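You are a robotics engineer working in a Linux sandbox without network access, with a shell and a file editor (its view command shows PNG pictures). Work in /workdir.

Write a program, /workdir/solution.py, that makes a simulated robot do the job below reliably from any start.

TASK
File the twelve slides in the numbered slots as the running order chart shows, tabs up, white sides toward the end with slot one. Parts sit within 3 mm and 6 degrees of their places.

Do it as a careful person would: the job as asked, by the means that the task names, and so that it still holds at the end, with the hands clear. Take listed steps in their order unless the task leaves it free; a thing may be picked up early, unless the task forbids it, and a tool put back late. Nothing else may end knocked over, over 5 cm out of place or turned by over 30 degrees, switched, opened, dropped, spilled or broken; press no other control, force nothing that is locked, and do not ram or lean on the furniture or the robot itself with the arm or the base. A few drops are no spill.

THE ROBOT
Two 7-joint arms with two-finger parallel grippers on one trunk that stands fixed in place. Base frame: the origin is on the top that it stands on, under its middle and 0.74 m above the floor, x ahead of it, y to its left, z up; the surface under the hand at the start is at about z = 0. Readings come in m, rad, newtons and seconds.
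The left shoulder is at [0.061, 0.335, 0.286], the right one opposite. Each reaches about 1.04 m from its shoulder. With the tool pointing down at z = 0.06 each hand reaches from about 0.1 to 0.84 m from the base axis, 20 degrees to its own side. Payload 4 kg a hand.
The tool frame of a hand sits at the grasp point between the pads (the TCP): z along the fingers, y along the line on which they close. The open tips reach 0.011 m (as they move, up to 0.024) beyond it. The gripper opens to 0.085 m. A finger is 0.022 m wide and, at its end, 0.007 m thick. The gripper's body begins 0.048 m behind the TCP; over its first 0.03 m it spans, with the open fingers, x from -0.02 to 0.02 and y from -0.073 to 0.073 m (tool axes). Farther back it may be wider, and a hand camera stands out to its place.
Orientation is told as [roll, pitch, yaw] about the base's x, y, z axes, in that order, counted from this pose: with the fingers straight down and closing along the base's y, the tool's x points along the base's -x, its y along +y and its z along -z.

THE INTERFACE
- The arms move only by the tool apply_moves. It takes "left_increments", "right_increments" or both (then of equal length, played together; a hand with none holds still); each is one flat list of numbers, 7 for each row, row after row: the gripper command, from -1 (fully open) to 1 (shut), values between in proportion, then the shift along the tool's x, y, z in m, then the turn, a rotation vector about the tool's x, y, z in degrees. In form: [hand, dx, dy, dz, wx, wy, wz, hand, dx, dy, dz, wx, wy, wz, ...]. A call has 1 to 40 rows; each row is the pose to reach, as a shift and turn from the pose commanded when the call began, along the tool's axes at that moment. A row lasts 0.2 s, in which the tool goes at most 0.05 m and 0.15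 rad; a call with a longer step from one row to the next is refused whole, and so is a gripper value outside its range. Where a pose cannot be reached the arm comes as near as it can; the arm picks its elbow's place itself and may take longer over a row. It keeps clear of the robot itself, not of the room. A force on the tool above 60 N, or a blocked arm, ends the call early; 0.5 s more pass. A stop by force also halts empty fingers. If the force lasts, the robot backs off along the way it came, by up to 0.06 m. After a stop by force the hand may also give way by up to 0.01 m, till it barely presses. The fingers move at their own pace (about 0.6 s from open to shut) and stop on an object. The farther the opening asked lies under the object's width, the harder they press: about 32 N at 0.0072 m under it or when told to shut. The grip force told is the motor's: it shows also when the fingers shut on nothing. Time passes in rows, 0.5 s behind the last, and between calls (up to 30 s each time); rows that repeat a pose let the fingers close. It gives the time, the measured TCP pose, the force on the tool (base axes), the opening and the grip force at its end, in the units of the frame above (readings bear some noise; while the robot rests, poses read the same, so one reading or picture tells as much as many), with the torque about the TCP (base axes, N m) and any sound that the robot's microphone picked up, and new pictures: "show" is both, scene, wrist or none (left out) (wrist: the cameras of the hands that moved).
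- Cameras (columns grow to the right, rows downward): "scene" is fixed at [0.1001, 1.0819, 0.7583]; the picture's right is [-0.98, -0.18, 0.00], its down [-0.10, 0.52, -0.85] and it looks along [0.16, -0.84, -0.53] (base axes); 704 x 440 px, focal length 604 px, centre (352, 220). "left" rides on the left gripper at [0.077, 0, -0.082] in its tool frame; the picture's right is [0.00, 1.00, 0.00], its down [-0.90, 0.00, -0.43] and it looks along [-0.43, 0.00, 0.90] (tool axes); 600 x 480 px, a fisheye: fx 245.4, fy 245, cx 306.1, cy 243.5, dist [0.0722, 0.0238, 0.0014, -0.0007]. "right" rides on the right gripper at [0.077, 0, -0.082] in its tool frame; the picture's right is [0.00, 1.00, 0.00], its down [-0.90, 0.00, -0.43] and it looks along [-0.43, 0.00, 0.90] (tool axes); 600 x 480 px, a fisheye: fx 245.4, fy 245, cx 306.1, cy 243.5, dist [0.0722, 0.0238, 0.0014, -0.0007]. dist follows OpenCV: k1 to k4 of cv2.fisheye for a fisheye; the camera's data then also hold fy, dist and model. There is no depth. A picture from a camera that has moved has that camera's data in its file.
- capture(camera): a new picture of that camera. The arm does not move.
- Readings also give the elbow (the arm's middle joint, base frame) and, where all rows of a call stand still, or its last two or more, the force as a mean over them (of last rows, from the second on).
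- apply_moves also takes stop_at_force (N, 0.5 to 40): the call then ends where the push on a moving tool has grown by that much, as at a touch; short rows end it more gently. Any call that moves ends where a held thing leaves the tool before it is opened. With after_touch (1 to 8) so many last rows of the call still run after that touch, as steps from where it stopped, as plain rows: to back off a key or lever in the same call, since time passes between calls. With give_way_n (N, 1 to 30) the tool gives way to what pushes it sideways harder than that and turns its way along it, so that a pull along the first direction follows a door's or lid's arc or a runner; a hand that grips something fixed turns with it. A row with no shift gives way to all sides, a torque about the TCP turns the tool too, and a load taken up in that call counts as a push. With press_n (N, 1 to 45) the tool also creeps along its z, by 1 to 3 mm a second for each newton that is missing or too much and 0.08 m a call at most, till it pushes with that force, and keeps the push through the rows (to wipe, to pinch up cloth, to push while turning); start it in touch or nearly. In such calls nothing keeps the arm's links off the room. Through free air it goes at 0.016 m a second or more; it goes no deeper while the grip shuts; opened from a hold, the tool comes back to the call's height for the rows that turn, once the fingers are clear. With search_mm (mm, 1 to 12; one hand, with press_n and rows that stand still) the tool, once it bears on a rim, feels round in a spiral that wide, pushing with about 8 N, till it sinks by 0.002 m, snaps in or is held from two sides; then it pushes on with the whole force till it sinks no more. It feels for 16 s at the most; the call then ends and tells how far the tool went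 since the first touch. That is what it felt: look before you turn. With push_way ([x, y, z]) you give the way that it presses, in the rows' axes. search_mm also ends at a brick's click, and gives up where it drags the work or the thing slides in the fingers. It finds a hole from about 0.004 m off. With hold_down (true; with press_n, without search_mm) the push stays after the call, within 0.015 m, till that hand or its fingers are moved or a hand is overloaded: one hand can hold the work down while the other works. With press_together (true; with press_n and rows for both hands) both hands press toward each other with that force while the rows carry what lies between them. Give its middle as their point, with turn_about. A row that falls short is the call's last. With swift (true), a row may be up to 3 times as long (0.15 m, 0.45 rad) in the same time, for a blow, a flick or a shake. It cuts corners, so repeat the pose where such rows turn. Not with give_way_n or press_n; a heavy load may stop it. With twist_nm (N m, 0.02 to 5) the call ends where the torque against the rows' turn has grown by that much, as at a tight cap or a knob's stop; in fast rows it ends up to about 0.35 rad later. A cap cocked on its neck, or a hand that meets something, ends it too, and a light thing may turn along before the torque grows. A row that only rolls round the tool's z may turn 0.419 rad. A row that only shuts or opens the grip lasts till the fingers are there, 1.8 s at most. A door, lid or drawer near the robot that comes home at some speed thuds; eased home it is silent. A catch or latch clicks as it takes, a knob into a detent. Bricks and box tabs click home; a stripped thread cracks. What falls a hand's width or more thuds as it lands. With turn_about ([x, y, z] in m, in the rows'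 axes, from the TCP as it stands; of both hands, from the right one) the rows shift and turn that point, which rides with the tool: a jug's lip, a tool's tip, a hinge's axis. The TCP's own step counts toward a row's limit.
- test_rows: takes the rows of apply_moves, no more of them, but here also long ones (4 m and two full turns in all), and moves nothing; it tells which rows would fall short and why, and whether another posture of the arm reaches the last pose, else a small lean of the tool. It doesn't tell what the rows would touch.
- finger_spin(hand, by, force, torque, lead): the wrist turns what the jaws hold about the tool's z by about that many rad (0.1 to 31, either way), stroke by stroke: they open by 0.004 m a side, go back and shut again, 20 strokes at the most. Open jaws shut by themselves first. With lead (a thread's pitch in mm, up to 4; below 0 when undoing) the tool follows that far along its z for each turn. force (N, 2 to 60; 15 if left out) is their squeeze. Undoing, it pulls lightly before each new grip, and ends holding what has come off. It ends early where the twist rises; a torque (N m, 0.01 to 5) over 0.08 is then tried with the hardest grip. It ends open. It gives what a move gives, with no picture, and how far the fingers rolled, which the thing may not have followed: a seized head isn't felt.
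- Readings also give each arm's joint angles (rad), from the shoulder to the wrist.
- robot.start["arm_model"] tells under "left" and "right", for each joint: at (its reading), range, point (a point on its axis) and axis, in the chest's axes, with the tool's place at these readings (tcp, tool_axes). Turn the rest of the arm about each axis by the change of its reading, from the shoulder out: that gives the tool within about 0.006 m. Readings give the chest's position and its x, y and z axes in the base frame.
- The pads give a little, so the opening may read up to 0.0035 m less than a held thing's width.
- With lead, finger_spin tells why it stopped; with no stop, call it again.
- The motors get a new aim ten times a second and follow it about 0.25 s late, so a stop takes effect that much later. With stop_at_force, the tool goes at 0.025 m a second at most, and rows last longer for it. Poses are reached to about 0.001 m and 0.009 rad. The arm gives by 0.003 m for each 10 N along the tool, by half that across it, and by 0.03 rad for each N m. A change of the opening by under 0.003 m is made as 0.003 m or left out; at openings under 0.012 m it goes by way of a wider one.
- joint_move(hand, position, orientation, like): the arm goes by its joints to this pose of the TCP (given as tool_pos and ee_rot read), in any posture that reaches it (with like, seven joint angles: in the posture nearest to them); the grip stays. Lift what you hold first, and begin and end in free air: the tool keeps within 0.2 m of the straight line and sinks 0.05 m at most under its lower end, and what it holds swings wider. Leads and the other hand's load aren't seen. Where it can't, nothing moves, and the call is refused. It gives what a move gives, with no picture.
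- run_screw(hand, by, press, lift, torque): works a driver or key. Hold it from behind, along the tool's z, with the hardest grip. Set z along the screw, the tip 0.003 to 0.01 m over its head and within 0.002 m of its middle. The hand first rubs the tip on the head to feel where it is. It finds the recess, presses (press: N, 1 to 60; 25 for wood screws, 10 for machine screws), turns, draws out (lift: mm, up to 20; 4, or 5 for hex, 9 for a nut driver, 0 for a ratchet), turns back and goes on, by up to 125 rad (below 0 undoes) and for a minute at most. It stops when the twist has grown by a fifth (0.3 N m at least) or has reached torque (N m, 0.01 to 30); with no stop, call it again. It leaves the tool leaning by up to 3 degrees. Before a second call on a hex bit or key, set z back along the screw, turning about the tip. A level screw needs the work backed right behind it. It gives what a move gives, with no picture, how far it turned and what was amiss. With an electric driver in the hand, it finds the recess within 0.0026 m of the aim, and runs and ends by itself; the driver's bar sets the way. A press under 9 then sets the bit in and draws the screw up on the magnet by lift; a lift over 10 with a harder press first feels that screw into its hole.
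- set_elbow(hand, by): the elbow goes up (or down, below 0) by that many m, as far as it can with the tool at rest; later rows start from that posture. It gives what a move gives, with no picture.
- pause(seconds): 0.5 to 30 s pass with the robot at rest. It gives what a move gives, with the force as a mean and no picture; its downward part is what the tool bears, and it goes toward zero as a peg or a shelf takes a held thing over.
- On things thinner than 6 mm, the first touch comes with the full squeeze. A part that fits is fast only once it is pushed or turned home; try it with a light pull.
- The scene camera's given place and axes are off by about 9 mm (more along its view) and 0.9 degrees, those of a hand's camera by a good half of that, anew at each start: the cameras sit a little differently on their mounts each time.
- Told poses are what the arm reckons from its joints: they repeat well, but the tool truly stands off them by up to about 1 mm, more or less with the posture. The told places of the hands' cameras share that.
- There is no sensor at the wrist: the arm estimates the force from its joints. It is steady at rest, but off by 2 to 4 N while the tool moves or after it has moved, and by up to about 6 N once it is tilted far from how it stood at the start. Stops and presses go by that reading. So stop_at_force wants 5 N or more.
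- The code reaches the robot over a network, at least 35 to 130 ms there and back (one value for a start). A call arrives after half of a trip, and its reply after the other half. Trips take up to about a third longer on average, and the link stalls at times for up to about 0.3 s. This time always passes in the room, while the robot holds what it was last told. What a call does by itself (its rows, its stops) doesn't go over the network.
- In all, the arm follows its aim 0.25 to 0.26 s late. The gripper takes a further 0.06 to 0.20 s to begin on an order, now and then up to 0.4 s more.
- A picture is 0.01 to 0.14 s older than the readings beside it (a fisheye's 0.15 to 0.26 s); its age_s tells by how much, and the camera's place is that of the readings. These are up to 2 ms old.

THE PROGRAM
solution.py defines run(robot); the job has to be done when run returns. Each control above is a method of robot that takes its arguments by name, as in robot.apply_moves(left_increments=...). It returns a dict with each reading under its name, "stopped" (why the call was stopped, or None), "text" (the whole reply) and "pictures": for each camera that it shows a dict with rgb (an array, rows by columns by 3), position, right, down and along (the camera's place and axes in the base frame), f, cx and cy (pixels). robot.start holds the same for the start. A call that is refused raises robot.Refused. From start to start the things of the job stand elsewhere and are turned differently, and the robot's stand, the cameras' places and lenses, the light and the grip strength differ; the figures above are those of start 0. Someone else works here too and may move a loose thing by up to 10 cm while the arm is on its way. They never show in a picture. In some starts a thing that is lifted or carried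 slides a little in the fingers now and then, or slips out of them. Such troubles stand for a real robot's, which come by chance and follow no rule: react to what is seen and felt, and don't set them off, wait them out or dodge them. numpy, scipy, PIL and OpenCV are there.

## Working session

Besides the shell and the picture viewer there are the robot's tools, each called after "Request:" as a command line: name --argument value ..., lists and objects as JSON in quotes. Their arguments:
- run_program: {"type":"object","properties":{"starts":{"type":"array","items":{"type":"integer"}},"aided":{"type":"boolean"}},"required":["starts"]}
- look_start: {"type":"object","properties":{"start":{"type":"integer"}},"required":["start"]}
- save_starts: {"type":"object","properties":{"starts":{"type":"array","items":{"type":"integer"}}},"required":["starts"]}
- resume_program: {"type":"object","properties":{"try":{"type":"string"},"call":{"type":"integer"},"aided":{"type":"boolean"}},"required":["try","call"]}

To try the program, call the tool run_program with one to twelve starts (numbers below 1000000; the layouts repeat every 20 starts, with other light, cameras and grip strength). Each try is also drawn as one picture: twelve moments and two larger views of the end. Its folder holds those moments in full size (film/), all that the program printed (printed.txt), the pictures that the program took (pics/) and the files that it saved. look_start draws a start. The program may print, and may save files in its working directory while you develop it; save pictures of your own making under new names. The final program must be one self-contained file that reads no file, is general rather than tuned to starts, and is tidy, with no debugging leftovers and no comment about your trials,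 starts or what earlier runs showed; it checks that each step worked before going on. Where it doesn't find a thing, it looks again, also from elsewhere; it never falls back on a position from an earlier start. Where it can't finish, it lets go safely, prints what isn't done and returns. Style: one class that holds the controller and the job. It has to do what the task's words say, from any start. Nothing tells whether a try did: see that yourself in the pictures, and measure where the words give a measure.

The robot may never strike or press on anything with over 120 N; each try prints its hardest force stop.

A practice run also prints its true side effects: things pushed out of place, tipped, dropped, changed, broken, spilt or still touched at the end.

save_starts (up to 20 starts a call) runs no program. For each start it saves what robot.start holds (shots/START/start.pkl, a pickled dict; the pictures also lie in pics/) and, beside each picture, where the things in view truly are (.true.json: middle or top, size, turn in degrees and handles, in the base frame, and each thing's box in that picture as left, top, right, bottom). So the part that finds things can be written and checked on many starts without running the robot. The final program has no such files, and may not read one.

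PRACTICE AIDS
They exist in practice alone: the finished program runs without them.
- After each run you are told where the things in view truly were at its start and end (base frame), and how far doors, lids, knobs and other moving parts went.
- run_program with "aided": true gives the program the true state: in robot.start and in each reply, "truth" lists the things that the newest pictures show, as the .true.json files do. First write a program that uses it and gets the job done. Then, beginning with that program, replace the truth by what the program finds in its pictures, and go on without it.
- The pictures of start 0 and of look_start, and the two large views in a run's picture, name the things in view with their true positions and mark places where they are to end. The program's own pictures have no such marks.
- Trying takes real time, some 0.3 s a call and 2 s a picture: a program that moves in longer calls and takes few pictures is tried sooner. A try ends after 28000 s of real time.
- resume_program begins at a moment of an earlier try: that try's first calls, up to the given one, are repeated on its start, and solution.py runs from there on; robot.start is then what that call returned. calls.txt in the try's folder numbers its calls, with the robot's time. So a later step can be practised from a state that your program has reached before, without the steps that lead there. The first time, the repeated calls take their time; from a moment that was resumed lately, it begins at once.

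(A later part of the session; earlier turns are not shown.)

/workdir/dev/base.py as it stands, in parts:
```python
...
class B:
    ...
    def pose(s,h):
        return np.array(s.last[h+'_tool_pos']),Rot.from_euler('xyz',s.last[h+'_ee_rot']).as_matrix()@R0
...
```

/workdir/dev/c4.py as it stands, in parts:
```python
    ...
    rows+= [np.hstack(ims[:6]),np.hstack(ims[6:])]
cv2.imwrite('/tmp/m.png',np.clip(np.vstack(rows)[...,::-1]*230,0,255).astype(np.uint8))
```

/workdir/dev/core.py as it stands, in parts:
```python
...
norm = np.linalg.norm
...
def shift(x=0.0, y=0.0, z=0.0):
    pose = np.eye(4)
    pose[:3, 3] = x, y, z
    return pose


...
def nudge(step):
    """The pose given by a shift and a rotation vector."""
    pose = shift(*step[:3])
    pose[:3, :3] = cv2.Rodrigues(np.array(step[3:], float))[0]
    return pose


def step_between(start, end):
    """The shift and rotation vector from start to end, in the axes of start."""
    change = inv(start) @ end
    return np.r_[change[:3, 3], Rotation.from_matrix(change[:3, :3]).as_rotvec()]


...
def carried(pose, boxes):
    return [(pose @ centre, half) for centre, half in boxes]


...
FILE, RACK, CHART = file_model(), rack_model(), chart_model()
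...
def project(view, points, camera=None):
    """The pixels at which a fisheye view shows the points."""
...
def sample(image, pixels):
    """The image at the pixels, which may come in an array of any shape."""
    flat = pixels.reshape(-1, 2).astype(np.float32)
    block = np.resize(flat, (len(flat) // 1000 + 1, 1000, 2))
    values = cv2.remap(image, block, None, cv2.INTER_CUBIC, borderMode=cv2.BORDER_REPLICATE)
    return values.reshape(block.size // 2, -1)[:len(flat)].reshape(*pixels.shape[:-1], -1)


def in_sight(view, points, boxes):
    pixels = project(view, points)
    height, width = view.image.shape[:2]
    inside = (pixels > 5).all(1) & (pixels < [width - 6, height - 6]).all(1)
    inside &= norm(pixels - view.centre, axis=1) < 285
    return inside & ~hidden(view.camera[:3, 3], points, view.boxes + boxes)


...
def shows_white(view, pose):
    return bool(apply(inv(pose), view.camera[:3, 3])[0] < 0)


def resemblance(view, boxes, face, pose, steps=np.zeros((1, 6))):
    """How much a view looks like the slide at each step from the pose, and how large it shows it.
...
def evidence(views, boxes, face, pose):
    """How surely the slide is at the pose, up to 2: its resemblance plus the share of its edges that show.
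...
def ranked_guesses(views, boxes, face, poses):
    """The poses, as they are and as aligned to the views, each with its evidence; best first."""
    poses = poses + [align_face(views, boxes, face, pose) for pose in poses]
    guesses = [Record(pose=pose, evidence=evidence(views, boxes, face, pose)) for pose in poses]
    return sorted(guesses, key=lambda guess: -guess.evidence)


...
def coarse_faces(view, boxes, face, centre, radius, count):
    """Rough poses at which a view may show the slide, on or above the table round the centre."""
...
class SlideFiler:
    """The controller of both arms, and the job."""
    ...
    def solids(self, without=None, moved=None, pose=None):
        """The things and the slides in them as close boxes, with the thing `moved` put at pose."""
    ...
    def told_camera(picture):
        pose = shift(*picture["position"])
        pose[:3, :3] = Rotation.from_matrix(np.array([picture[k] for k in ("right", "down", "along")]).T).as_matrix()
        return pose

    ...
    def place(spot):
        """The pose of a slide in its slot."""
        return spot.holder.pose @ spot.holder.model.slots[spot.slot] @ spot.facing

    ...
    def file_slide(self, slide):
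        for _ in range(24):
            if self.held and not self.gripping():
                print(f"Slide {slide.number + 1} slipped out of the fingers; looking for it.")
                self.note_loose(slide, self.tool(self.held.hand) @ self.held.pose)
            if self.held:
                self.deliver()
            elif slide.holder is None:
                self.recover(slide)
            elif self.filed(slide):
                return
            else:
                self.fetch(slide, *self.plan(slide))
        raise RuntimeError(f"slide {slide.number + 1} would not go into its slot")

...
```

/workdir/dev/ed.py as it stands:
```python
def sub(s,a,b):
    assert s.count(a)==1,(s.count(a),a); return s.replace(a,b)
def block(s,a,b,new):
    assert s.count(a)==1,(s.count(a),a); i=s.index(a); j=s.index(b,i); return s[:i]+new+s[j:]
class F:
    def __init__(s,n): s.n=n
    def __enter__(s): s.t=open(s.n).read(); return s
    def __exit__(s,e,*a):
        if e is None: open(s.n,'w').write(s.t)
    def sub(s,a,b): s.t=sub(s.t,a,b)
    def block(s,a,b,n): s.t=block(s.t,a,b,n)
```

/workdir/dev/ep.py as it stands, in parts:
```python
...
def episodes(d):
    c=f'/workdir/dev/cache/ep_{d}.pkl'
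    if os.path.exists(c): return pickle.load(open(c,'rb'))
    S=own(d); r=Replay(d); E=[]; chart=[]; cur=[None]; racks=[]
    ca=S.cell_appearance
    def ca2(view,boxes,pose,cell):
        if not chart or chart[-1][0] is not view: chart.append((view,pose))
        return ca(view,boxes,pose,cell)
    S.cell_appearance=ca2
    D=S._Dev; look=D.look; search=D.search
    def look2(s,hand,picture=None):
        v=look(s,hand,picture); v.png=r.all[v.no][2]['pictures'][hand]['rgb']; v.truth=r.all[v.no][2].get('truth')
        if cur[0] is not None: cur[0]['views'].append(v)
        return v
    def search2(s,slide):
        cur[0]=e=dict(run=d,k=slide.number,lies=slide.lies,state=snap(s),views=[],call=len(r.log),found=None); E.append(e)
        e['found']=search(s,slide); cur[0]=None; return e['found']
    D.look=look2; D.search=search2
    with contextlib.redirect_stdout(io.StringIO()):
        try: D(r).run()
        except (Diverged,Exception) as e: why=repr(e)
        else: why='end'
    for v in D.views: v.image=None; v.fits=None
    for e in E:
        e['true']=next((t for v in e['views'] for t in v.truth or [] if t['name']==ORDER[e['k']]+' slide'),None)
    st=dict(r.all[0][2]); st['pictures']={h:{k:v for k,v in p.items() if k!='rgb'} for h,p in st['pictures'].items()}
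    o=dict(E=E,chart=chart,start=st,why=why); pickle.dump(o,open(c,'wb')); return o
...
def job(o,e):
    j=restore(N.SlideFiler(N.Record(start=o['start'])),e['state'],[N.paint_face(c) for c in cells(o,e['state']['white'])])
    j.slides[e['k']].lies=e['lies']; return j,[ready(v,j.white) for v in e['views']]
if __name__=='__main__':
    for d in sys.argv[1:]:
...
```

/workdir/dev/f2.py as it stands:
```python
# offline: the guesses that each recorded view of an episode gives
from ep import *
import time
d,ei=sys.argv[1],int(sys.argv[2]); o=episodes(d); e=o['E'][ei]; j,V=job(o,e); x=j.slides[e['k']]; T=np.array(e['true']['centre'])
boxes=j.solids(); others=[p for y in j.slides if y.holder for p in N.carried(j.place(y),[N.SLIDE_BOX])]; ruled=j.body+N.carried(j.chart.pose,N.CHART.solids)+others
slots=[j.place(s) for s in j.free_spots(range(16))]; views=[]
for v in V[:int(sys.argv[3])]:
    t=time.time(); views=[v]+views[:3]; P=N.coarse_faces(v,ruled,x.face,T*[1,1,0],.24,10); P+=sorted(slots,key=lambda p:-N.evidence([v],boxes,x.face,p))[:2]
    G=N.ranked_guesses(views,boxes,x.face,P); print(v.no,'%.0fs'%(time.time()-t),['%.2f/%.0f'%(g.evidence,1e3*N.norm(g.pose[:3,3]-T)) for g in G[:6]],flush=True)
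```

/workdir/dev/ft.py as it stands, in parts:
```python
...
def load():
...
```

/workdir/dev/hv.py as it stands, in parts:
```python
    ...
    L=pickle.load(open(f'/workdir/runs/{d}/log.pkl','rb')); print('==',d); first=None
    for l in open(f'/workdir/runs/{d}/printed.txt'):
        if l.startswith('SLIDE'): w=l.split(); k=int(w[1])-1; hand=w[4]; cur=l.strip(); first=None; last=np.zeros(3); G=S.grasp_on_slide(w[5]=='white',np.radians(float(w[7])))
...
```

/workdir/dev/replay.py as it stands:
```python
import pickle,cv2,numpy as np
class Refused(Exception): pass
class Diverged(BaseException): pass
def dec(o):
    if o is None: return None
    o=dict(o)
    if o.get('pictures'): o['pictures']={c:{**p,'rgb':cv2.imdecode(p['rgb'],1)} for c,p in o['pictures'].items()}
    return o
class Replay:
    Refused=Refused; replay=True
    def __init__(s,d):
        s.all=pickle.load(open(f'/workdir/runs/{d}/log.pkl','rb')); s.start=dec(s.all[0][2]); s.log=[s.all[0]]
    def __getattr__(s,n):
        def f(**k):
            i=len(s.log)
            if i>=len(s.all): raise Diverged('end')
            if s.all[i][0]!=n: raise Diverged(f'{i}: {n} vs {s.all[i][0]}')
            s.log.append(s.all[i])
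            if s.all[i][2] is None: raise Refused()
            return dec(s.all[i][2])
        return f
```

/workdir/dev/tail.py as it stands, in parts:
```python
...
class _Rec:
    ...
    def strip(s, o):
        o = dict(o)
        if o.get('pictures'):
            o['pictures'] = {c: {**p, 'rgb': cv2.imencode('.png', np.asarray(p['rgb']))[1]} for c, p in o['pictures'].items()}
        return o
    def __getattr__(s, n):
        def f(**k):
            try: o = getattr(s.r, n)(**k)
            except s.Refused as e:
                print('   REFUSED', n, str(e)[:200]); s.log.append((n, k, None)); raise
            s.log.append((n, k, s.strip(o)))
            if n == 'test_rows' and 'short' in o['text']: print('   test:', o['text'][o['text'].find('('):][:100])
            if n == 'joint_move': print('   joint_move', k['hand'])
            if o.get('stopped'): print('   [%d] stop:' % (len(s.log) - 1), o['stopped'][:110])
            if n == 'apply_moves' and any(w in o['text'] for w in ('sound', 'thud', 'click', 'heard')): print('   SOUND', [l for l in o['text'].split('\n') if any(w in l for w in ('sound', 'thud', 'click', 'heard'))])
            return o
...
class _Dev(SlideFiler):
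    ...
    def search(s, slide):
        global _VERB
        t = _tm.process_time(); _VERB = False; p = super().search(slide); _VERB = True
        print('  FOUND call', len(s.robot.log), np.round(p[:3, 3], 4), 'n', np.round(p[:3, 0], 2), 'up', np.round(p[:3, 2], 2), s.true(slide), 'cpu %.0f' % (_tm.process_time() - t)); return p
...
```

Request:
run_program --starts '[41,52,53,54,55,56]' --aided true

```text
start 41: the program ran to its end; ended at 2766 s after 873 calls; force stops 0; side effects: none; picture: runs/017_start41/film.png
truly, at the start (base frame, m): slide file middle [0.371, 0.091, 0.019], turned 23.0 degrees; lightning slide middle [0.273, -0.202, 0.031], turned -87.0 degrees; rainbow slide middle [0.323, 0.234, 0.031], turned -64.0 degrees; sunset slide middle [0.337, -0.199, 0.055], turned -87.0 degrees; moon slide middle [0.345, 0.336, 0.055], turned -64.0 degrees; lighthouse slide middle [0.252, 0.382, 0.031], turned -64.0 degrees; mountain slide middle [0.333, -0.117, 0.055], turned -87.0 degrees; oak slide middle [0.38, 0.262, 0.055], turned -64.0 degrees; sailboat slide middle [0.341, -0.281, 0.055], turned -87.0 degrees; dunes slide middle [0.287, 0.308, 0.031], turned -64.0 degrees; barn slide middle [0.269, -0.12, 0.031], turned -87.0 degrees; bridge slide middle [0.309, 0.41, 0.055], turned -64.0 degrees; sunflower slide middle [0.277, -0.284, 0.031], turned -87.0 degrees; viewing rack middle [0.316, 0.322, 0.02], turned -64.0 degrees; running order chart middle [0.625, -0.066, 0.133], turned -90.0 degrees; viewing rack middle [0.305, -0.2, 0.02], turned -87.0 degrees
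truly, at the end (base frame, m): slide file middle [0.371, 0.091, 0.019], turned 23.0 degrees; lightning slide middle [0.305, 0.074, 0.031], turned -67.0 degrees; rainbow slide middle [0.313, 0.077, 0.031], turned -67.0 degrees; sunset slide middle [0.321, 0.081, 0.031], turned -67.0 degrees; moon slide middle [0.261, 0.346, 0.033], turned 31.0 degrees; lighthouse slide middle [0.219, 0.379, 0.031], turned -59.0 degrees; mountain slide middle [0.333, -0.117, 0.055], turned -87.0 degrees; oak slide middle [0.356, 0.27, 0.055], turned -59.0 degrees; sailboat slide middle [0.341, -0.281, 0.055], turned -87.0 degrees; dunes slide middle [0.261, 0.308, 0.031], turned -59.0 degrees; barn slide middle [0.269, -0.12, 0.031], turned -87.0 degrees; bridge slide middle [0.27, 0.408, 0.055], turned -59.0 degrees; sunflower slide middle [0.277, -0.284, 0.031], turned -87.0 degrees; viewing rack middle [0.287, 0.323, 0.02], turned -59.0 degrees

start 52: the program ran to its end; ended at 1396 s after 687 calls; force stops 0; side effects: none; picture: runs/017_start52/film.png
truly, at the start (base frame, m): slide file middle [0.416, -0.011, 0.019], turned 34.0 degrees; lightning slide middle [0.351, -0.26, 0.031], turned -116.0 degrees; rainbow slide middle [0.285, 0.249, 0.031], turned -53.0 degrees; sunset slide middle [0.409, -0.288, 0.055], turned -116.0 degrees; moon slide middle [0.287, 0.353, 0.055], turned -53.0 degrees; lighthouse slide middle [0.187, 0.38, 0.031], turned -53.0 degrees; mountain slide middle [0.445, -0.215, 0.055], turned -116.0 degrees; oak slide middle [0.336, 0.287, 0.055], turned -53.0 degrees; sailboat slide middle [0.372, -0.362, 0.055], turned -116.0 degrees; dunes slide middle [0.236, 0.315, 0.031], turned -53.0 degrees; barn slide middle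 [0.388, -0.186, 0.031], turned -116.0 degrees; bridge slide middle [0.238, 0.418, 0.055], turned -53.0 degrees; sunflower slide middle [0.315, -0.333, 0.031], turned -116.0 degrees; viewing rack middle [0.38, -0.274, 0.02], turned -116.0 degrees; running order chart middle [0.671, 0.034, 0.133], turned -91.0 degrees; pen pot middle [0.69, -0.5, 0.049], turned -90.0 degrees
truly, at the end (base frame, m): slide file middle [0.416, -0.011, 0.019], turned 34.0 degrees; lightning slide middle [0.353, -0.039, 0.031], turned -56.0 degrees; rainbow slide middle [0.361, -0.035, 0.031], turned -56.0 degrees; sunset slide middle [0.368, -0.029, 0.031], turned -56.0 degrees; moon slide middle [0.376, -0.024, 0.031], turned -56.0 degrees; lighthouse slide middle [0.383, -0.02, 0.031], turned -56.0 degrees; mountain slide middle [0.391, -0.014, 0.031], turned -56.0 degrees; oak slide middle [0.398, -0.009, 0.031], turned -56.0 degrees; sailboat slide middle [0.405, -0.004, 0.031], turned -56.0 degrees; dunes slide middle [0.413, 0.001, 0.031], turned -56.0 degrees; barn slide middle [0.421, 0.005, 0.031], turned -56.0 degrees; bridge slide middle [0.428, 0.011, 0.031], turned -56.0 degrees; sunflower slide middle [0.435, 0.016, 0.031], turned -56.0 degrees; viewing rack middle [0.261, 0.333, 0.02], turned -53.0 degrees

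start 53: the program ran to its end; ended at 984 s after 530 calls; force stops 0; side effects: none; picture: runs/017_start53/film.png
truly, at the start (base frame, m): slide file middle [0.232, 0.003, 0.019], turned 99.0 degrees; lightning slide middle [0.247, -0.318, 0.031], turned -118.0 degrees; rainbow slide middle [0.324, 0.215, 0.031], turned -97.0 degrees; sunset slide middle [0.304, -0.348, 0.055], turned -118.0 degrees; moon slide middle [0.398, 0.289, 0.055], turned -97.0 degrees; lighthouse slide middle [0.344, 0.378, 0.031], turned -97.0 degrees; mountain slide middle [0.342, -0.276, 0.055], turned -118.0 degrees; oak slide middle [0.388, 0.208, 0.055], turned -97.0 degrees; sailboat slide middle [0.265, -0.42, 0.055], turned -118.0 degrees; dunes slide middle [0.334, 0.297, 0.031], turned -97.0 degrees; barn slide middle [0.286, -0.245, 0.031], turned -118.0 degrees; bridge slide middle [0.407, 0.371, 0.055], turned -97.0 degrees; sunflower slide middle [0.209, -0.39, 0.031], turned -118.0 degrees; running order chart middle [0.622, -0.014, 0.133], turned -87.0 degrees; viewing rack middle [0.276, -0.333, 0.02], turned -118.0 degrees; pen pot middle [0.69, -0.5, 0.049], turned -90.0 degrees
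truly, at the end (base frame, m): slide file middle [0.232, 0.003, 0.019], turned 99.0 degrees; lightning slide middle [0.231, -0.066, 0.031], turned 9.0 degrees; rainbow slide middle [0.23, -0.057, 0.031], turned 9.0 degrees; sunset slide middle [0.229, -0.048, 0.031], turned 9.0 degrees; moon slide middle [0.227, -0.039, 0.031], turned 9.0 degrees; lighthouse slide middle [0.226, -0.03, 0.031], turned 9.0 degrees; mountain slide middle [0.224, -0.021, 0.031], turned 9.0 degrees; oak slide middle [0.223, -0.013, 0.031], turned 9.0 degrees; sailboat slide middle [0.221, -0.004, 0.031], turned 9.0 degrees; dunes slide middle [0.221, 0.006, 0.031], turned 9.0 degrees; barn slide middle [0.218, 0.014, 0.031], turned 9.0 degrees; bridge slide middle [0.217, 0.023, 0.031], turned 9.0 degrees; sunflower slide middle [0.216, 0.032, 0.031], turned 9.0 degrees; viewing rack middle [0.275, -0.333, 0.02], turned -118.0 degrees

start 54: the program ran to its end; ended at 1294 s after 617 calls; force stops 0; side effects: none; picture: runs/017_start54/film.png
truly, at the start (base frame, m): slide file middle [0.179, -0.009, 0.019], turned -75.0 degrees; lightning slide middle [0.307, -0.043, 0.031], turned -81.0 degrees; rainbow slide middle [0.276, 0.317, 0.031], turned -62.0 degrees; sunset slide middle [0.37, -0.033, 0.055], turned -81.0 degrees; moon slide middle [0.293, 0.419, 0.055], turned -62.0 degrees; lighthouse slide middle [0.198, 0.461, 0.031], turned -62.0 degrees; mountain slide middle [0.357, 0.048, 0.055], turned -81.0 degrees; oak slide middle [0.332, 0.347, 0.055], turned -62.0 degrees; sailboat slide middle [0.383, -0.114, 0.055], turned -81.0 degrees; dunes slide middle [0.237, 0.389, 0.031], turned -62.0 degrees; barn slide middle [0.294, 0.038, 0.031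], turned -81.0 degrees; bridge slide middle [0.254, 0.492, 0.055], turned -62.0 degrees; sunflower slide middle [0.32, -0.124, 0.031], turned -81.0 degrees; running order chart middle [0.617, 0.117, 0.133], turned -87.0 degrees; viewing rack middle [0.339, -0.038, 0.02], turned -81.0 degrees; viewing rack middle [0.265, 0.404, 0.02], turned -62.0 degrees
truly, at the end (base frame, m): slide file middle [0.178, -0.009, 0.019], turned -75.0 degrees; lightning slide middle [0.172, 0.059, 0.031], turned -165.0 degrees; rainbow slide middle [0.174, 0.051, 0.031], turned -165.0 degrees; sunset slide middle [0.176, 0.042, 0.031], turned -165.0 degrees; moon slide middle [0.179, 0.033, 0.031], turned -165.0 degrees; lighthouse slide middle [0.181, 0.024, 0.031], turned -165.0 degrees; mountain slide middle [0.183, 0.016, 0.031], turned -165.0 degrees; oak slide middle [0.185, 0.007, 0.031], turned -165.0 degrees; sailboat slide middle [0.188, -0.001, 0.031], turned -165.0 degrees; dunes slide middle [0.191, -0.01, 0.031], turned -165.0 degrees; barn slide middle [0.192, -0.019, 0.031], turned -165.0 degrees; bridge slide middle [0.274, -0.055, 0.012], turned -26.0 degrees; sunflower slide middle [0.32, -0.124, 0.031], turned -81.0 degrees; viewing rack middle [0.265, 0.404, 0.02], turned -62.0 degrees

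start 55: the program ran to its end; ended at 565 s after 205 calls; force stops 0; side effects: none; picture: runs/017_start55/film.png
truly, at the start (base frame, m): slide file middle [0.261, 0.053, 0.019], turned 101.0 degrees; lightning slide middle [0.212, -0.189, 0.031], turned -116.0 degrees; rainbow slide middle [0.266, 0.202, 0.031], turned -91.0 degrees; sunset slide middle [0.269, -0.217, 0.055], turned -116.0 degrees; moon slide middle [0.332, 0.282, 0.055], turned -91.0 degrees; lighthouse slide middle [0.27, 0.365, 0.031], turned -91.0 degrees; mountain slide middle [0.305, -0.143, 0.055], turned -116.0 degrees; oak slide middle [0.33, 0.2, 0.055], turned -91.0 degrees; sailboat slide middle [0.233, -0.291, 0.055], turned -116.0 degrees; dunes slide middle [0.268, 0.283, 0.031], turned -91.0 degrees; barn slide middle [0.248, -0.115, 0.031], turned -116.0 degrees; bridge slide middle [0.334, 0.364, 0.055], turned -91.0 degrees; sunflower slide middle [0.176, -0.263, 0.031], turned -116.0 degrees; running order chart middle [0.504, 0.143, 0.133], turned -90.0 degrees; viewing rack middle [0.241, -0.203, 0.02], turned -116.0 degrees; viewing rack middle [0.3, 0.283, 0.02], turned -91.0 degrees
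truly, at the end (base frame, m): slide file middle [0.261, 0.053, 0.019], turned 101.0 degrees; lightning slide middle [0.262, -0.016, 0.031], turned 11.0 degrees; rainbow slide middle [0.261, -0.007, 0.031], turned 11.0 degrees; sunset slide middle [0.259, 0.002, 0.031], turned 11.0 degrees; moon slide middle [0.256, 0.021, 0.047], turned 48.0 degrees; lighthouse slide middle [0.27, 0.365, 0.031], turned -91.0 degrees; mountain slide middle [0.306, -0.143, 0.055], turned -116.0 degrees; oak slide middle [0.33, 0.2, 0.055], turned -91.0 degrees; sailboat slide middle [0.233, -0.291, 0.055], turned -116.0 degrees; dunes slide middle [0.268, 0.283, 0.031], turned -91.0 degrees; barn slide middle [0.248, -0.115, 0.031], turned -116.0 degrees; bridge slide middle [0.334, 0.364, 0.055], turned -91.0 degrees; sunflower slide middle [0.176, -0.262, 0.031], turned -116.0 degrees; magnifying glass middle [0.52, 0.54, 0.009], turned -70.0 degrees

start 56: the program ran to its end; ended at 1072 s after 546 calls; force stops 0; side effects: none; picture: runs/017_start56/film.png
truly, at the start (base frame, m): slide file middle [0.292, -0.009, 0.019], turned -1.0 degrees; lightning slide middle [0.397, -0.192, 0.031], turned -88.0 degrees; rainbow slide middle [0.401, 0.126, 0.031], turned -97.0 degrees; sunset slide middle [0.461, -0.19, 0.055], turned -88.0 degrees; moon slide middle [0.475, 0.2, 0.055], turned -97.0 degrees; lighthouse slide middle [0.421, 0.289, 0.031], turned -97.0 degrees; mountain slide middle [0.458, -0.108, 0.055], turned -88.0 degrees; oak slide middle [0.465, 0.118, 0.055], turned -97.0 degrees; sailboat slide middle [0.464, -0.272, 0.055], turned -88.0 degrees; dunes slide middle [0.411, 0.208, 0.031], turned -97.0 degrees; barn slide middle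 [0.394, -0.11, 0.031], turned -88.0 degrees; bridge slide middle [0.485, 0.281, 0.055], turned -97.0 degrees; sunflower slide middle [0.4, -0.274, 0.031], turned -88.0 degrees; viewing rack middle [0.443, 0.204, 0.02], turned -97.0 degrees; running order chart middle [0.622, 0.001, 0.133], turned -89.0 degrees; viewing rack middle [0.429, -0.191, 0.02], turned -88.0 degrees
truly, at the end (base frame, m): slide file middle [0.292, -0.01, 0.019], turned -1.0 degrees; lightning slide middle [0.224, 0.003, 0.031], turned -91.0 degrees; rainbow slide middle [0.233, 0.002, 0.031], turned -91.0 degrees; sunset slide middle [0.242, 0.002, 0.031], turned -91.0 degrees; moon slide middle [0.251, 0.002, 0.031], turned -91.0 degrees; lighthouse slide middle [0.26, 0.002, 0.031], turned -91.0 degrees; mountain slide middle [0.269, 0.001, 0.031], turned -91.0 degrees; oak slide middle [0.278, 0.001, 0.031], turned -91.0 degrees; sailboat slide middle [0.287, 0.001, 0.031], turned -91.0 degrees; dunes slide middle [0.296, 0.001, 0.031], turned -91.0 degrees; barn slide middle [0.305, 0.001, 0.031], turned -91.0 degrees; bridge slide middle [0.314, 0.001, 0.031], turned -91.0 degrees; sunflower slide middle [0.323, 0.0, 0.031], turned -91.0 degrees
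```

```bash
cd /workdir/dev && cat > ev.sh <<'E'
#!/bin/bash
# events of runs: ev.sh PREFIX
cd /workdir/runs
for d in $1*; do echo "== $d"; python3 - $d <<'P'
import sys,re
for l in open(sys.argv[1]+'/printed.txt'):
    l=l.strip()
    if l.startswith('SLIDE'): cur=l.split()[1]; continue
    m=re.match(r'hold #(\d+) ok (\d) sh (\S+) best (\S+) d \[(.*?)\] \[(.*?)\]',l)
    if m:
        d=list(map(float,m[5].split())); a=list(map(float,m[6].split()))
        if m[2]=='1' and max(map(abs,d))<8 and max(map(abs,a))<5 and float(m[4])+float(m[3])>1.15: continue
    elif re.match(r'seat #\d+ (0\.[5-9]\d|1.00)',l): continue
    elif l.startswith(('fit #','CAL','insert file','test:','joint_move','cpu')) or 'slipped out' in l or not l or (l.startswith('ORDER') and 'OK flipped []' in l): continue
    l=re.sub(r'stopped in row (\d+) \(\w+ hand\): the (force|held thing).*',r'\2 row \1',l); l=re.sub(r'\[ +','[',re.sub(r' +',' ',l))
    if l.startswith('FORCED'): l='S'+cur+' '+l
    l=re.sub(r' n \[.*?\] up \[.*?\]| z \[.*|force \[.*|z in slide \[.*?\] ','',l)
    print(' ',l[:140])
P
done
E
./ev.sh 017_start41 | head -70; ./ev.sh 017_start54 | tail -22; ./ev.sh 017_start55 | tail
```

```text
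== 017_start41
  S1 FORCED DROP row 11 of 14 call 65
  inspect #73 guess 1.09 [0.307 0.076 0.041] -> 0.85 [0.309 0.087 0.05 ]
  inspect #85 guess 1.52 [0.319 -0.043 0.001] -> 1.61 [0.32 -0.043 0.001]
  FOUND call 96 [0.3198 -0.043 0.0015] true [0.32, -0.042, 0.002] yaw -156.0 tilt 90
  PICK call 97 right tool tilt 0 held True 
  LAY call 102 True [0.46 -0.16 0.002] [-0. 1. 0.] cpu 2
  inspect #112 guess 1.51 [0.461 -0.16 0.002] -> 1.67 [0.461 -0.16 0.002]
  FOUND call 122 [0.4609 -0.1603 0.0016] true [0.461, -0.16, 0.002] yaw -179.0 tilt 90
  PICK call 124 left tool tilt 62 held True 
  S4 FORCED DROP row 5 of 13 call 196
  inspect #213 guess 1.39 [0.289 0.349 0.033] -> 1.74 [0.29 0.349 0.033]
  FOUND call 224 [0.2897 0.3493 0.0333] true [0.29, 0.35, 0.034] yaw 41.0 tilt 97
  [228] stop: force row 10
  DRAG call 224 to [0.222 0.331 0.033]
  inspect #235 guess 1.41 [0.247 0.336 0.022] -> 1.63 [0.249 0.335 0.034]
  FOUND call 246 [0.2488 0.3355 0.0336] true [0.249, 0.336, 0.033] yaw 36.0 tilt 90
  [251] stop: force row 3
  PICK call 248 right tool tilt 44 held False 
  inspect #257 guess 1.38 [0.251 0.335 0.044] -> 1.68 [0.249 0.335 0.033]
  FOUND call 268 [0.2491 0.3355 0.0331] true [0.249, 0.336, 0.033] yaw 36.0 tilt 90
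  [274] stop: force row 4
  PICK call 271 right tool tilt 50 held False 
  inspect #282 guess 1.19 [0.261 0.339 0.076] -> 1.56 [0.252 0.338 0.033]
  FOUND call 293 [0.2524 0.3383 0.0328] true [0.252, 0.339, 0.033] yaw 33.0 tilt 90
  [298] stop: force row 4
  PICK call 295 right tool tilt 51 held False 
  inspect #306 guess 1.17 [0.263 0.342 0.07 ] -> 1.55 [0.255 0.341 0.033]
  FOUND call 316 [0.2549 0.3406 0.0326] true [0.255, 0.341, 0.034] yaw 32.0 tilt 90
  [321] stop: force row 3
  PICK call 318 right tool tilt 45 held False 
  inspect #327 guess 1.16 [0.263 0.342 0.073] -> 1.56 [0.255 0.341 0.033]
  FOUND call 338 [0.2548 0.3405 0.0333] true [0.255, 0.341, 0.033] yaw 32.0 tilt 90
  [342] stop: force row 5
  PICK call 340 right tool tilt 64 held False 
  inspect #348 guess 1.35 [0.252 0.341 0.022] -> 1.52 [0.255 0.34 0.033]
  FOUND call 359 [0.2552 0.3405 0.033 ] true [0.255, 0.341, 0.033] yaw 32.0 tilt 90
  [363] stop: force row 6
  PICK call 361 right tool tilt 49 held False 
  inspect #369 guess 1.17 [0.263 0.342 0.071] -> 1.56 [0.255 0.341 0.033]
  FOUND call 379 [0.2551 0.3407 0.0329] true [0.255, 0.341, 0.033] yaw 32.0 tilt 90
  [382] stop: force row 5
  PICK call 381 right tool tilt 49 held False 
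  inspect #388 guess 1.37 [0.253 0.341 0.026] -> 1.46 [0.255 0.34 0.033]
  FOUND call 399 [0.2548 0.3404 0.0332] true [0.255, 0.341, 0.033] yaw 32.0 tilt 90
  [404] stop: force row 4
  PICK call 401 right tool tilt 49 held False 
  inspect #412 guess 1.42 [0.254 0.343 0.021] -> 1.49 [0.257 0.342 0.034]
  FOUND call 423 [0.2571 0.3421 0.0338] true [0.257, 0.343, 0.034] yaw 32.0 tilt 90
  [427] stop: force row 6
  PICK call 425 right tool tilt 47 held False 
  inspect #433 guess 1.38 [0.255 0.343 0.024] -> 1.46 [0.257 0.342 0.033]
  FOUND call 444 [0.2571 0.3423 0.0333] true [0.257, 0.343, 0.033] yaw 32.0 tilt 90
  [449] stop: force row 3
  PICK call 446 right tool tilt 50 held False 
  inspect #455 guess 1.44 [0.255 0.343 0.024] -> 1.45 [0.257 0.342 0.033]
  FOUND call 466 [0.2571 0.3424 0.0332] true [0.257, 0.343, 0.033] yaw 32.0 tilt 90
  [471] stop: force row 3
  PICK call 468 right tool tilt 55 held False 
  inspect #477 guess 1.40 [0.255 0.343 0.024] -> 1.46 [0.257 0.343 0.033]
  FOUND call 488 [0.2574 0.3427 0.033 ] true [0.257, 0.343, 0.033] yaw 32.0 tilt 90
  [491] stop: force row 6
  PICK call 490 right tool tilt 47 held False 
  inspect #496 guess 1.37 [0.256 0.344 0.025] -> 1.46 [0.258 0.343 0.034]
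  FOUND call 507 [0.258 0.3432 0.0335] true [0.258, 0.344, 0.033] yaw 32.0 tilt 90
  [512] stop: force row 3
  PICK call 509 right tool tilt 57 held False 
  inspect #518 guess 1.38 [0.255 0.344 0.022] -> 1.37 [0.258 0.343 0.033]
  inspect #531 guess 1.41 [0.258 0.344 0.031] -> 1.39 [0.258 0.344 0.031]
  FOUND call 586 [0.258 0.3436 0.0314] true [0.258, 0.344, 0.033] yaw 31.0 tilt 90
  FOUND call 448 [0.2471 -0.003 0.0248] true [0.246, -0.003, 0.025] yaw -165.0 tilt 90
  [450] stop: force row 4
  DRAG call 448 to [0.265 -0.071 0.025]
  inspect #458 guess 1.30 [0.252 -0.019 0.006] -> 1.71 [0.252 -0.019 0.002]
  FOUND call 468 [0.2515 -0.0188 0.0018] true [0.251, -0.019, 0.002] yaw 106.0 tilt 90
  PICK call 469 right tool tilt 0 held True 
  [476] stop: force row 7
  LAY call 474 True [0.18 -0.16 0.002] [1. 0. 0.] cpu 2
  inspect #482 guess 1.56 [0.178 -0.162 0.01 ] -> 1.78 [0.177 -0.16 0.001]
  FOUND call 492 [0.1771 -0.1599 0.0011] true [0.178, -0.16, 0.002] yaw -90.0 tilt 90
  PICK call 493 left tool tilt 46 held True 
  insert rack 4 call 499
  [499] stop: held thing row 6
  SOUND ['heard: thud']
  inspect #502 guess 1.24 [0.173 -0.159 0.005] -> 1.76 [0.171 -0.158 0.002]
  FOUND call 512 [0.1711 -0.1576 0.0017] true [0.172, -0.158, 0.002] yaw -100.0 tilt 90
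  PICK call 513 left tool tilt 46 held True 
  insert rack 4 call 519
  S11 FORCED DROP row 13 of 24 call 564
  SOUND ['heard: thud']
  FAIL 11 slide 11 could not be found call 617 true [0.274, -0.055, 0.012] yaw -26.0 tilt 80
  The job is not done: slide 11 could not be found. Slides not filed: [11, 12].
== 017_start55
  hold #64 ok 1 sh 1.00 best 0.93 d [0.5 -0.5 -8.1] [0.2 -0.2 0. ]
  S4 FORCED DROP row 18 of 20 call 130
  inspect #142 guess 1.23 [0.442 0.061 0.046] -> 1.27 [0.442 0.062 0.048]
  inspect #192 guess 1.04 [0.441 0.105 0.032] -> 0.94 [0.433 0.107 0.025]
  FOUND call 205 [0.4417 0.0616 0.0481] true [0.256, 0.021, 0.047] yaw 48.0 tilt 52
  FAIL 4 slide 4 has fallen where it can't be picked up call 205 true [0.256, 0.021, 0.047] yaw 48.0 tilt 52
  The job is not done: slide 4 has fallen where it can't be picked up. Slides not filed: [4, 5, 6, 7, 8, 9, 10, 11, 12].
```

```bash
cd /workdir/dev && cat > zz.py <<'E'
# zoomed views of a point: zz.py RUN x y z call_from call_to [n]
import sys,pickle,cv2,numpy as np,devsol as N
def crops(run,P,a,b,n,R=.07,S=300):
    L=pickle.load(open(f'/workdir/runs/{run}/log.pkl','rb')); C=[]
    for i in range(a,min(b,len(L))):
        if L[i][0]!='capture': continue
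        p=list(L[i][2]['pictures'].values())[0]; cam=N.SlideFiler.told_camera(p)
        v=N.Record(camera=cam,focal=np.array([p['f'],p['fy']]),distortion=np.array(p['dist']),centre=np.array([p['cx'],p['cy']]))
        d=P-cam[:3,3]; r=N.norm(d); d/=r; px=N.project(v,P[None])[0]
        if N.norm(px-v.centre)>230 or px[1]>330: continue
        u=np.cross(d,N.Z); u/=N.norm(u); w=np.cross(d,u); g=np.linspace(-R,R,S)
        im=cv2.imdecode(p['rgb'],1)[...,::-1].copy(); im=N.sample(im,N.project(v,P+g[None,:,None]*u+g[:,None,None]*w)).copy()
        cv2.putText(im,str(i),(5,20),0,.6,(0,255,255),2); C.append((r,i,im))
    return [c[2] for c in sorted(sorted(C,key=lambda c:c[0])[:n],key=lambda c:c[1])]
if __name__=='__main__':
    rows=[]
    for s in sys.argv[1:]:
        a=s.split(','); ims=crops(a[0],np.array(a[1:4],float),int(a[4]),int(a[5]),5); rows.append(np.hstack((ims+[ims[0]*0]*5)[:5]))
    cv2.imwrite('/tmp/m.png',np.vstack(rows))
E
python3 zz.py 017_start41,.29,.35,.034,198,224 017_start41,.249,.336,.033,232,248 017_start54,.274,-.055,.012,566,617 017_start55,.256,.021,.047,132,205; ./ev.sh 017_start5[2346] | grep -v -E "inspect|SOUND" | cut -c1-100 | grep -v "FOUND.*0.00[12].*tilt 90" | head -90
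```

```text
== 017_start52
  S3 FORCED DROP row 4 of 14 call 103
  FOUND call 121 [0.3779 -0.3149 0.0409] true [0.377, -0.314, 0.042] yaw 91.0 tilt 90
  PICK call 122 right tool tilt 0 held True 
  LAY call 127 True [0.5 -0.36 0.002] [-0.5 -0.87 0. ] cpu 2
  PICK call 145 right tool tilt 46 held True 
  insert rack 1 call 151
  S4 FORCED DROP row 3 of 17 call 196
  PICK call 222 left tool tilt 0 held True 
  LAY call 227 True [0.34 0.44 0.002] [-0.5 0.87 0. ] cpu 2
  PICK call 245 left tool tilt 46 held True 
  insert rack 5 call 251
  [257] stop: force row 3
  [285] stop: force row 6
  [290] stop: force row 10
  S5 FORCED DROP row 16 of 20 call 306
  FOUND call 343 [0.3833 -0.0188 0.0473] true [0.383, -0.018, 0.048] yaw -56.0 tilt 38
  PICK call 345 left tool tilt 7 held True 
  LAY call 350 True [0.34 0.08 0.002] [-0.87 0.5 0. ] cpu 2
  PICK call 369 right tool tilt 46 held True 
  insert rack 5 call 375
  S6 FORCED DROP row 2 of 14 call 419
  FOUND call 437 [0.4447 -0.2113 0.059 ] true [0.444, -0.211, 0.06] yaw -114.0 tilt 16
  PICK call 438 right tool tilt 18 held True 
  S7 FORCED DROP row 11 of 15 call 466
  FOUND call 509 [0.3437 0.0598 0.025 ] true [0.344, 0.059, 0.025] yaw 44.0 tilt 90
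  PICK call 511 right tool tilt 2 held True 
  LAY call 516 True [0.34 0.08 0.002] [-0. 1. 0.] cpu 2
  PICK call 535 left tool tilt 46 held True 
  insert rack 4 call 541
  All twelve slides are filed.
== 017_start53
  S1 FORCED DROP row 13 of 23 call 58
  PICK call 76 left tool tilt 0 held True 
  LAY call 81 True [0.22 -0.16 0.002] [-1. 0. 0.] cpu 1
  PICK call 101 left tool tilt 62 held True 
  S5 FORCED DROP row 5 of 22 call 198
  PICK call 215 right tool tilt 0 held True 
  LAY call 221 True [0.22 0.24 0.002] [-0.87 -0.5 0. ] cpu 1
  PICK call 242 right tool tilt 55 held True 
  S6 FORCED DROP row 2 of 23 call 270
  FOUND call 294 [0.3397 -0.2734 0.0547] true [0.341, -0.274, 0.055] yaw -118.0 tilt 8
  S7 FORCED DROP row 8 of 20 call 328
  PICK call 346 right tool tilt 62 held True 
  [380] stop: force row 4
  S12 FORCED DROP row 18 of 23 call 469
  PICK call 486 left tool tilt 35 held True 
  insert rack 3 call 492
  [520] stop: force row 3
  All twelve slides are filed.
== 017_start54
  S2 FORCED DROP row 13 of 20 call 82
  PICK call 101 right tool tilt 0 held True 
  LAY call 106 True [0.42 0.16 0.002] [0. 1. 0.] cpu 2
  PICK call 125 left tool tilt 62 held True 
  insert rack 2 call 131
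  hold #199 ok 1 sh 0.89 best 0.90 d [0. -0.2 -9.1] [0.2 -0.1 0.3]
  S5 FORCED DROP row 10 of 22 call 220
  PICK call 237 right tool tilt 46 held True 
  insert rack 5 call 244
  insert rack 5 flipped call 251
  S6 FORCED DROP row 1 of 17 call 295
  PICK call 312 left tool tilt 0 held True 
  LAY call 317 True [0.46 0.04 0.002] [-0. 1. 0.] cpu 2
  PICK call 335 left tool tilt 55 held True 
  S10 FORCED DROP row 14 of 17 call 429
  FOUND call 448 [0.2471 -0.003 0.0248] true [0.246, -0.003, 0.025] yaw -165.0 tilt 90
  [450] stop: force row 4
  DRAG call 448 to [0.265 -0.071 0.025]
  PICK call 469 right tool tilt 0 held True 
  [476] stop: force row 7
  LAY call 474 True [0.18 -0.16 0.002] [1. 0. 0.] cpu 2
  PICK call 493 left tool tilt 46 held True 
  insert rack 4 call 499
  [499] stop: held thing row 6
  PICK call 513 left tool tilt 46 held True 
  insert rack 4 call 519
  S11 FORCED DROP row 13 of 24 call 564
  FAIL 11 slide 11 could not be found call 617 true [0.274, -0.055, 0.012] yaw -26.0 tilt 80
  The job is not done: slide 11 could not be found. Slides not filed: [11, 12].
== 017_start56
  S5 FORCED DROP row 14 of 15 call 148
  FOUND call 172 [0.2608 0.0015 0.0311] true [0.26, 0.002, 0.031] yaw -91.0 tilt 0
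  S6 FORCED DROP row 3 of 12 call 183
  PICK call 202 right tool tilt 0 held True 
  LAY call 207 True [0.3 0.12 0.002] [-1. 0. 0.] cpu 3
  PICK call 227 right tool tilt 46 held True 
  insert rack 1 call 233
  S9 FORCED DROP row 11 of 12 call 322
  FOUND call 347 [2.964e-01 1.000e-04 2.950e-02] true [0.297, 0.001, 0.031] yaw -91.0 tilt 0
```

View /tmp/m.png

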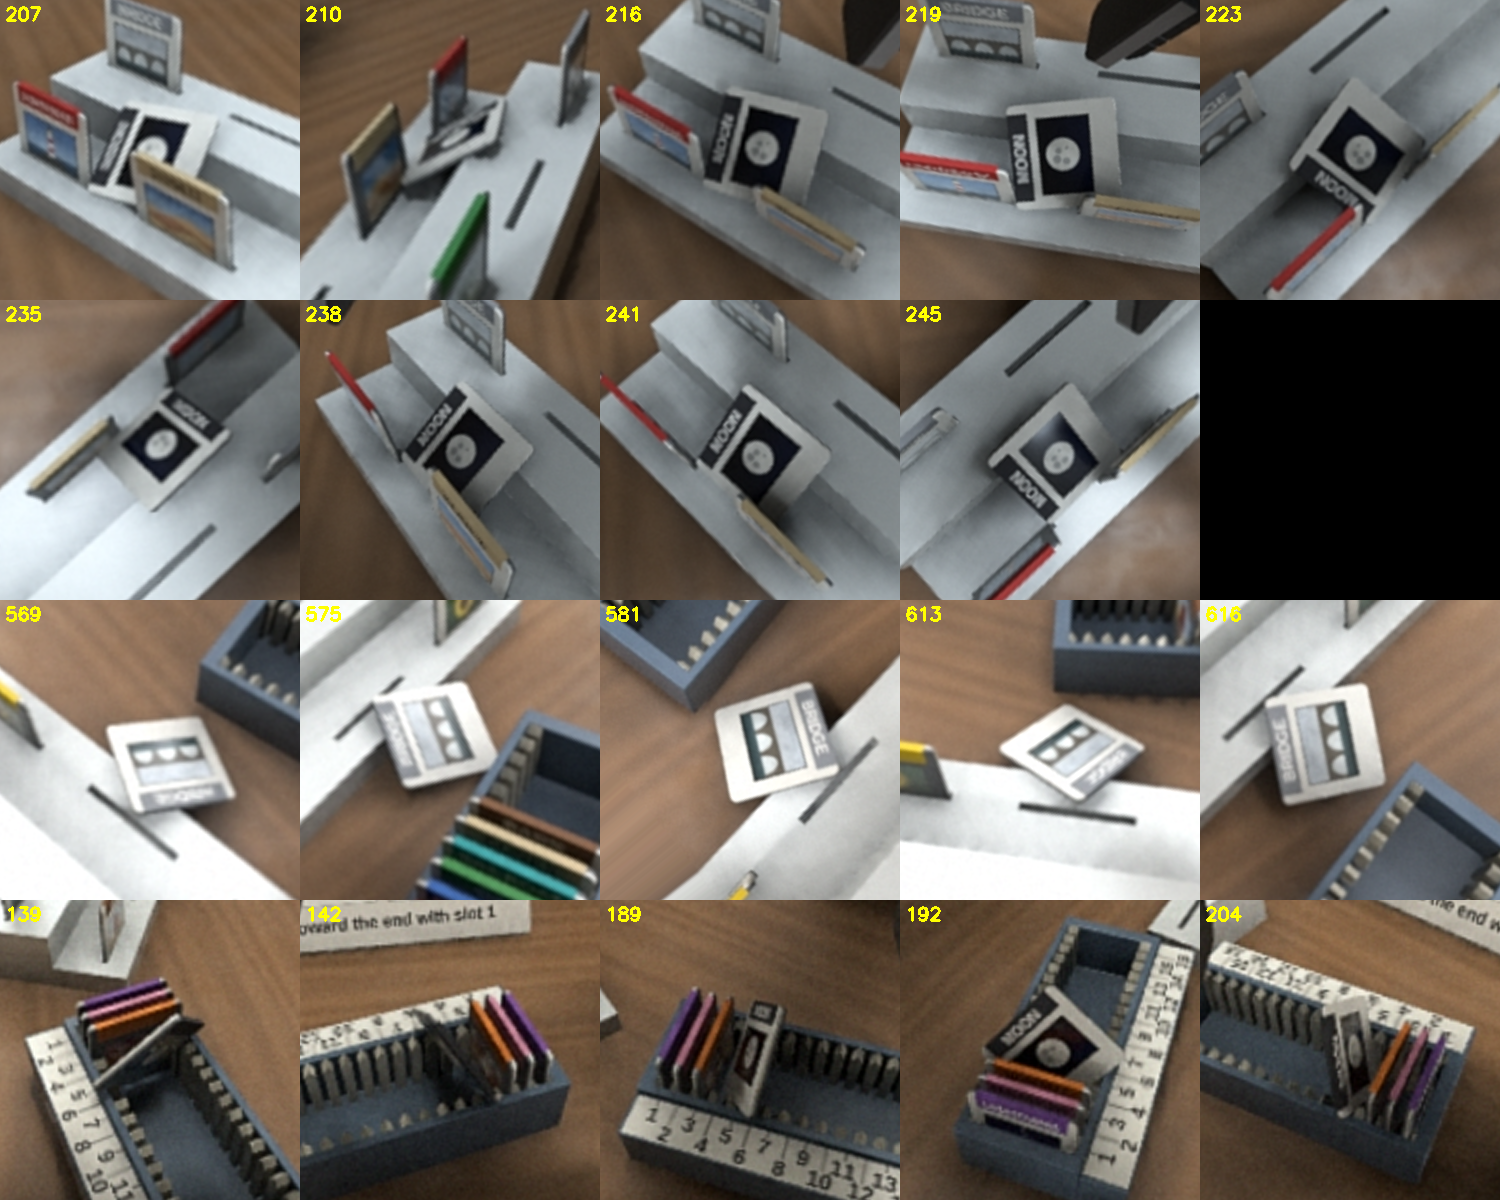

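```bash
cd /workdir/dev && python3 - <<'E'
from ed import F
with F('ep.py') as f:
    f.sub('''        e['found']=search(s,slide); cur[0]=None; return e['found']''','''        if FAST(e): return skip(s,e)
        e['found']=search(s,slide); cur[0]=None; return e['found']''')
    f.sub('''    D.look=look2;''','''    text=open(f'/workdir/runs/{d}/printed.txt').read()
    FAST=lambda e: False
    D.look=look2;''')
E
export OMP_NUM_THREADS=1 OPENBLAS_NUM_THREADS=1; (python3 ep.py 017_start55; python3 f2.py 017_start55 0 30) > /tmp/a 2>&1 & timeout 570 python3 ep.py 017_start54; cat /tmp/a
```

```text
017_start54 end [(1, 85, 4, [0.233, 0.106, 0.002]), (1, 111, 4, [0.42, 0.16, 0.002]), (4, 223, 4, [0.346, 0.258, 0.002]), (5, 298, 4, [0.473, 0.02, 0.002]), (5, 322, 4, [0.459, 0.041, 0.002]), (9, 432, 5, [0.246, -0.003, 0.025]), (9, 453, 5, [0.251, -0.019, 0.002]), (9, 479, 4, [0.178, -0.16, 0.002]), (9, 500, 4, [0.172, -0.158, 0.002]), (10, 567, 16, [0.274, -0.055, 0.012])]
017_start55 end [(3, 133, 22, [0.256, 0.021, 0.047])]
136 6s ['1.00/164', '0.88/92', '0.88/170', '0.77/177', '0.75/94', '0.70/100']
139 9s ['0.81/86', '0.79/198', '0.74/96', '0.72/19', '0.70/19', '0.67/99']
142 11s ['1.13/191', '0.92/190', '0.73/139', '0.68/139', '0.63/167', '0.57/184']
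145 12s ['1.16/192', '1.02/207', '1.00/185', '1.00/203', '0.95/194', '0.89/182']
148 10s ['1.19/192', '0.98/189', '0.91/199', '0.89/183', '0.85/182', '0.81/187']
151 8s ['0.92/190', '0.83/182', '0.73/183', '0.68/19', '0.64/32', '0.63/183']
154 8s ['0.76/186', '0.75/119', '0.68/196', '0.65/68', '0.55/192', '0.55/100']
157 7s ['0.85/189', '0.70/181', '0.67/95', '0.66/100', '0.65/67', '0.61/221']
161 10s ['0.97/191', '0.85/181', '0.62/142', '0.60/174', '0.53/155', '0.50/183']
166 10s ['0.76/84', '0.65/53', '0.63/59', '0.62/40', '0.62/70', '0.61/52']
169 10s ['0.73/67', '0.65/45', '0.61/153', '0.60/19', '0.56/59', '0.56/158']
173 9s ['0.61/208', '0.58/210', '0.57/151', '0.54/214', '0.50/144', '0.44/74']
176 13s ['0.62/75', '0.62/75', '0.56/48', '0.51/59', '0.51/59', '0.50/240']
180 13s ['0.79/33', '0.72/48', '0.69/255', '0.68/42', '0.65/50', '0.64/43']
```

```bash
cd /workdir/dev && cat > f3.py <<'E'
# the true pose of an episode by brute force from the true centre, and how the coarse stage ranks it in each view
from ep import *
from scipy.spatial.transform import Rotation
def true_pose(d,ei):
    c=f'cache/tp_{d}_{ei}.pkl'
    if os.path.exists(c): return pickle.load(open(c,'rb'))
    o=episodes(d); e=o['E'][ei]; j,V=job(o,e); f=j.slides[e['k']].face; T=np.array(e['true']['centre']); boxes=j.solids()
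    V=sorted([v for v in V if N.in_sight(v,T[None],[]).all()],key=lambda v:N.norm(v.camera[:3,3]-T))[:7]
    p0=N.shift(*T); rv=Rotation.random(3000,random_state=0); keep=abs(np.degrees(np.arccos(rv.as_matrix()[:,2,2]))-e['true']['tilt'])<12; best=[]
    for r in rv[keep].as_rotvec():
        p=p0@N.nudge(np.r_[0,0,0,r]); R=[N.resemblance(v,[],f,p) for v in V]; best.append((sum(a[0]*b for a,b in R),r))
    P=[p0@N.nudge(np.r_[0,0,0,r]) for _,r in sorted(best,key=lambda b:-b[0])[:6]]
    if e['found'] is not None: P.append(e['found'])
    G=[g for g in N.ranked_guesses(V,boxes,f,P) if N.norm(g.pose[:3,3]-T)<.005]; G=N.ranked_guesses(V,boxes,f,[g.pose for g in G[:2]])
    pickle.dump(G[0],open(c,'wb')); return G[0]
if __name__=='__main__':
    d,ei=sys.argv[1],int(sys.argv[2]); g=true_pose(d,ei); o=episodes(d); e=o['E'][ei]; j,V=job(o,e); f=j.slides[e['k']].face; T=g.pose[:3,3]; boxes=j.solids(); print('evidence %.2f'%g.evidence,g.pose[:3].round(2).tolist())
    others=[p for y in j.slides if y.holder for p in N.carried(j.place(y),[N.SLIDE_BOX])]; ruled=j.body+N.carried(j.chart.pose,N.CHART.solids)+others
    for v in V:
        r,size=N.resemblance(v,boxes,f,g.pose)
        if size<.25: continue
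        P=N.coarse_faces(v,ruled,f,T*[1,1,0],.24,60); px=N.project(v,T[None])[0]
        hit=[i//2 for i,p in enumerate(P) if N.norm(N.project(v,p[None,:3,3])[0]-px)<5 and N.norm(N.step_between(p,g.pose)[3:])<.5]
        print(v.no,'white' if N.shows_white(v,g.pose) else 'dark','res %.2f size %.2f ev %.2f dist %.2f'%(r[0],size,N.evidence([v],boxes,f,g.pose),N.norm(v.camera[:3,3]-T)),'rank',hit[:1],flush=True)
E
export OMP_NUM_THREADS=1 OPENBLAS_NUM_THREADS=1; python3 f3.py 017_start55 0 > /tmp/a 2>&1 & python3 f3.py 017_start54 9; wait; cat /tmp/a
```

```text
evidence 1.69 [[0.33, -0.87, 0.38, 0.27], [0.06, 0.42, 0.91, -0.05], [-0.94, -0.27, 0.19, 0.01]]
569 white res 0.75 size 0.75 ev 1.36 dist 0.29 rank []
572 white res 0.56 size 0.44 ev 0.79 dist 0.37 rank []
575 white res 0.79 size 0.82 ev 1.43 dist 0.28 rank []
578 white res 0.45 size 0.37 ev 0.85 dist 0.32 rank []
581 white res 0.86 size 0.88 ev 1.57 dist 0.21 rank []
585 white res 0.21 size 0.29 ev 0.48 dist 0.41 rank []
588 white res 0.85 size 0.65 ev 1.31 dist 0.32 rank []
591 white res 0.86 size 0.91 ev 1.43 dist 0.30 rank [45]
594 white res 0.84 size 0.55 ev 1.30 dist 0.29 rank [37]
607 white res 0.52 size 0.40 ev 0.59 dist 0.46 rank []
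610 white res 0.54 size 0.44 ev 0.84 dist 0.35 rank []
613 white res 0.84 size 0.64 ev 1.44 dist 0.26 rank [53]
616 white res 0.86 size 0.98 ev 1.60 dist 0.24 rank [41]
evidence 1.56 [[-0.39, -0.51, -0.77, 0.26], [0.84, -0.55, -0.06, 0.02], [-0.39, -0.66, 0.64, 0.05]]
136 white res 0.74 size 0.58 ev 1.37 dist 0.24 rank []
154 white res 0.78 size 0.57 ev 1.35 dist 0.24 rank []
157 white res 0.81 size 0.50 ev 1.42 dist 0.25 rank []
161 dark res 0.51 size 0.50 ev 0.72 dist 0.33 rank []
169 white res 0.67 size 0.32 ev 0.96 dist 0.34 rank []
173 white res 0.66 size 0.45 ev 1.01 dist 0.34 rank []
176 white res 0.66 size 0.51 ev 0.96 dist 0.34 rank []
180 white res 0.77 size 0.42 ev 0.98 dist 0.38 rank []
186 dark res 0.86 size 0.48 ev 1.07 dist 0.32 rank []
189 white res 0.78 size 0.30 ev 1.20 dist 0.23 rank []
192 white res 0.83 size 0.59 ev 1.53 dist 0.24 rank []
198 white res 0.73 size 0.31 ev 1.06 dist 0.26 rank []
201 white res 0.64 size 0.52 ev 1.21 dist 0.24 rank []
204 white res 0.74 size 0.37 ev 1.28 dist 0.23 rank []
186 21s ['0.90/40', '0.83/38', '0.69/24', '0.69/36', '0.68/51', '0.64/76']
189 18s ['0.95/205', '0.77/36', '0.77/36', '0.70/60', '0.70/60', '0.67/39']
192 16s ['0.90/86', '0.74/192', '0.72/183', '0.72/38', '0.68/85', '0.62/199']
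```

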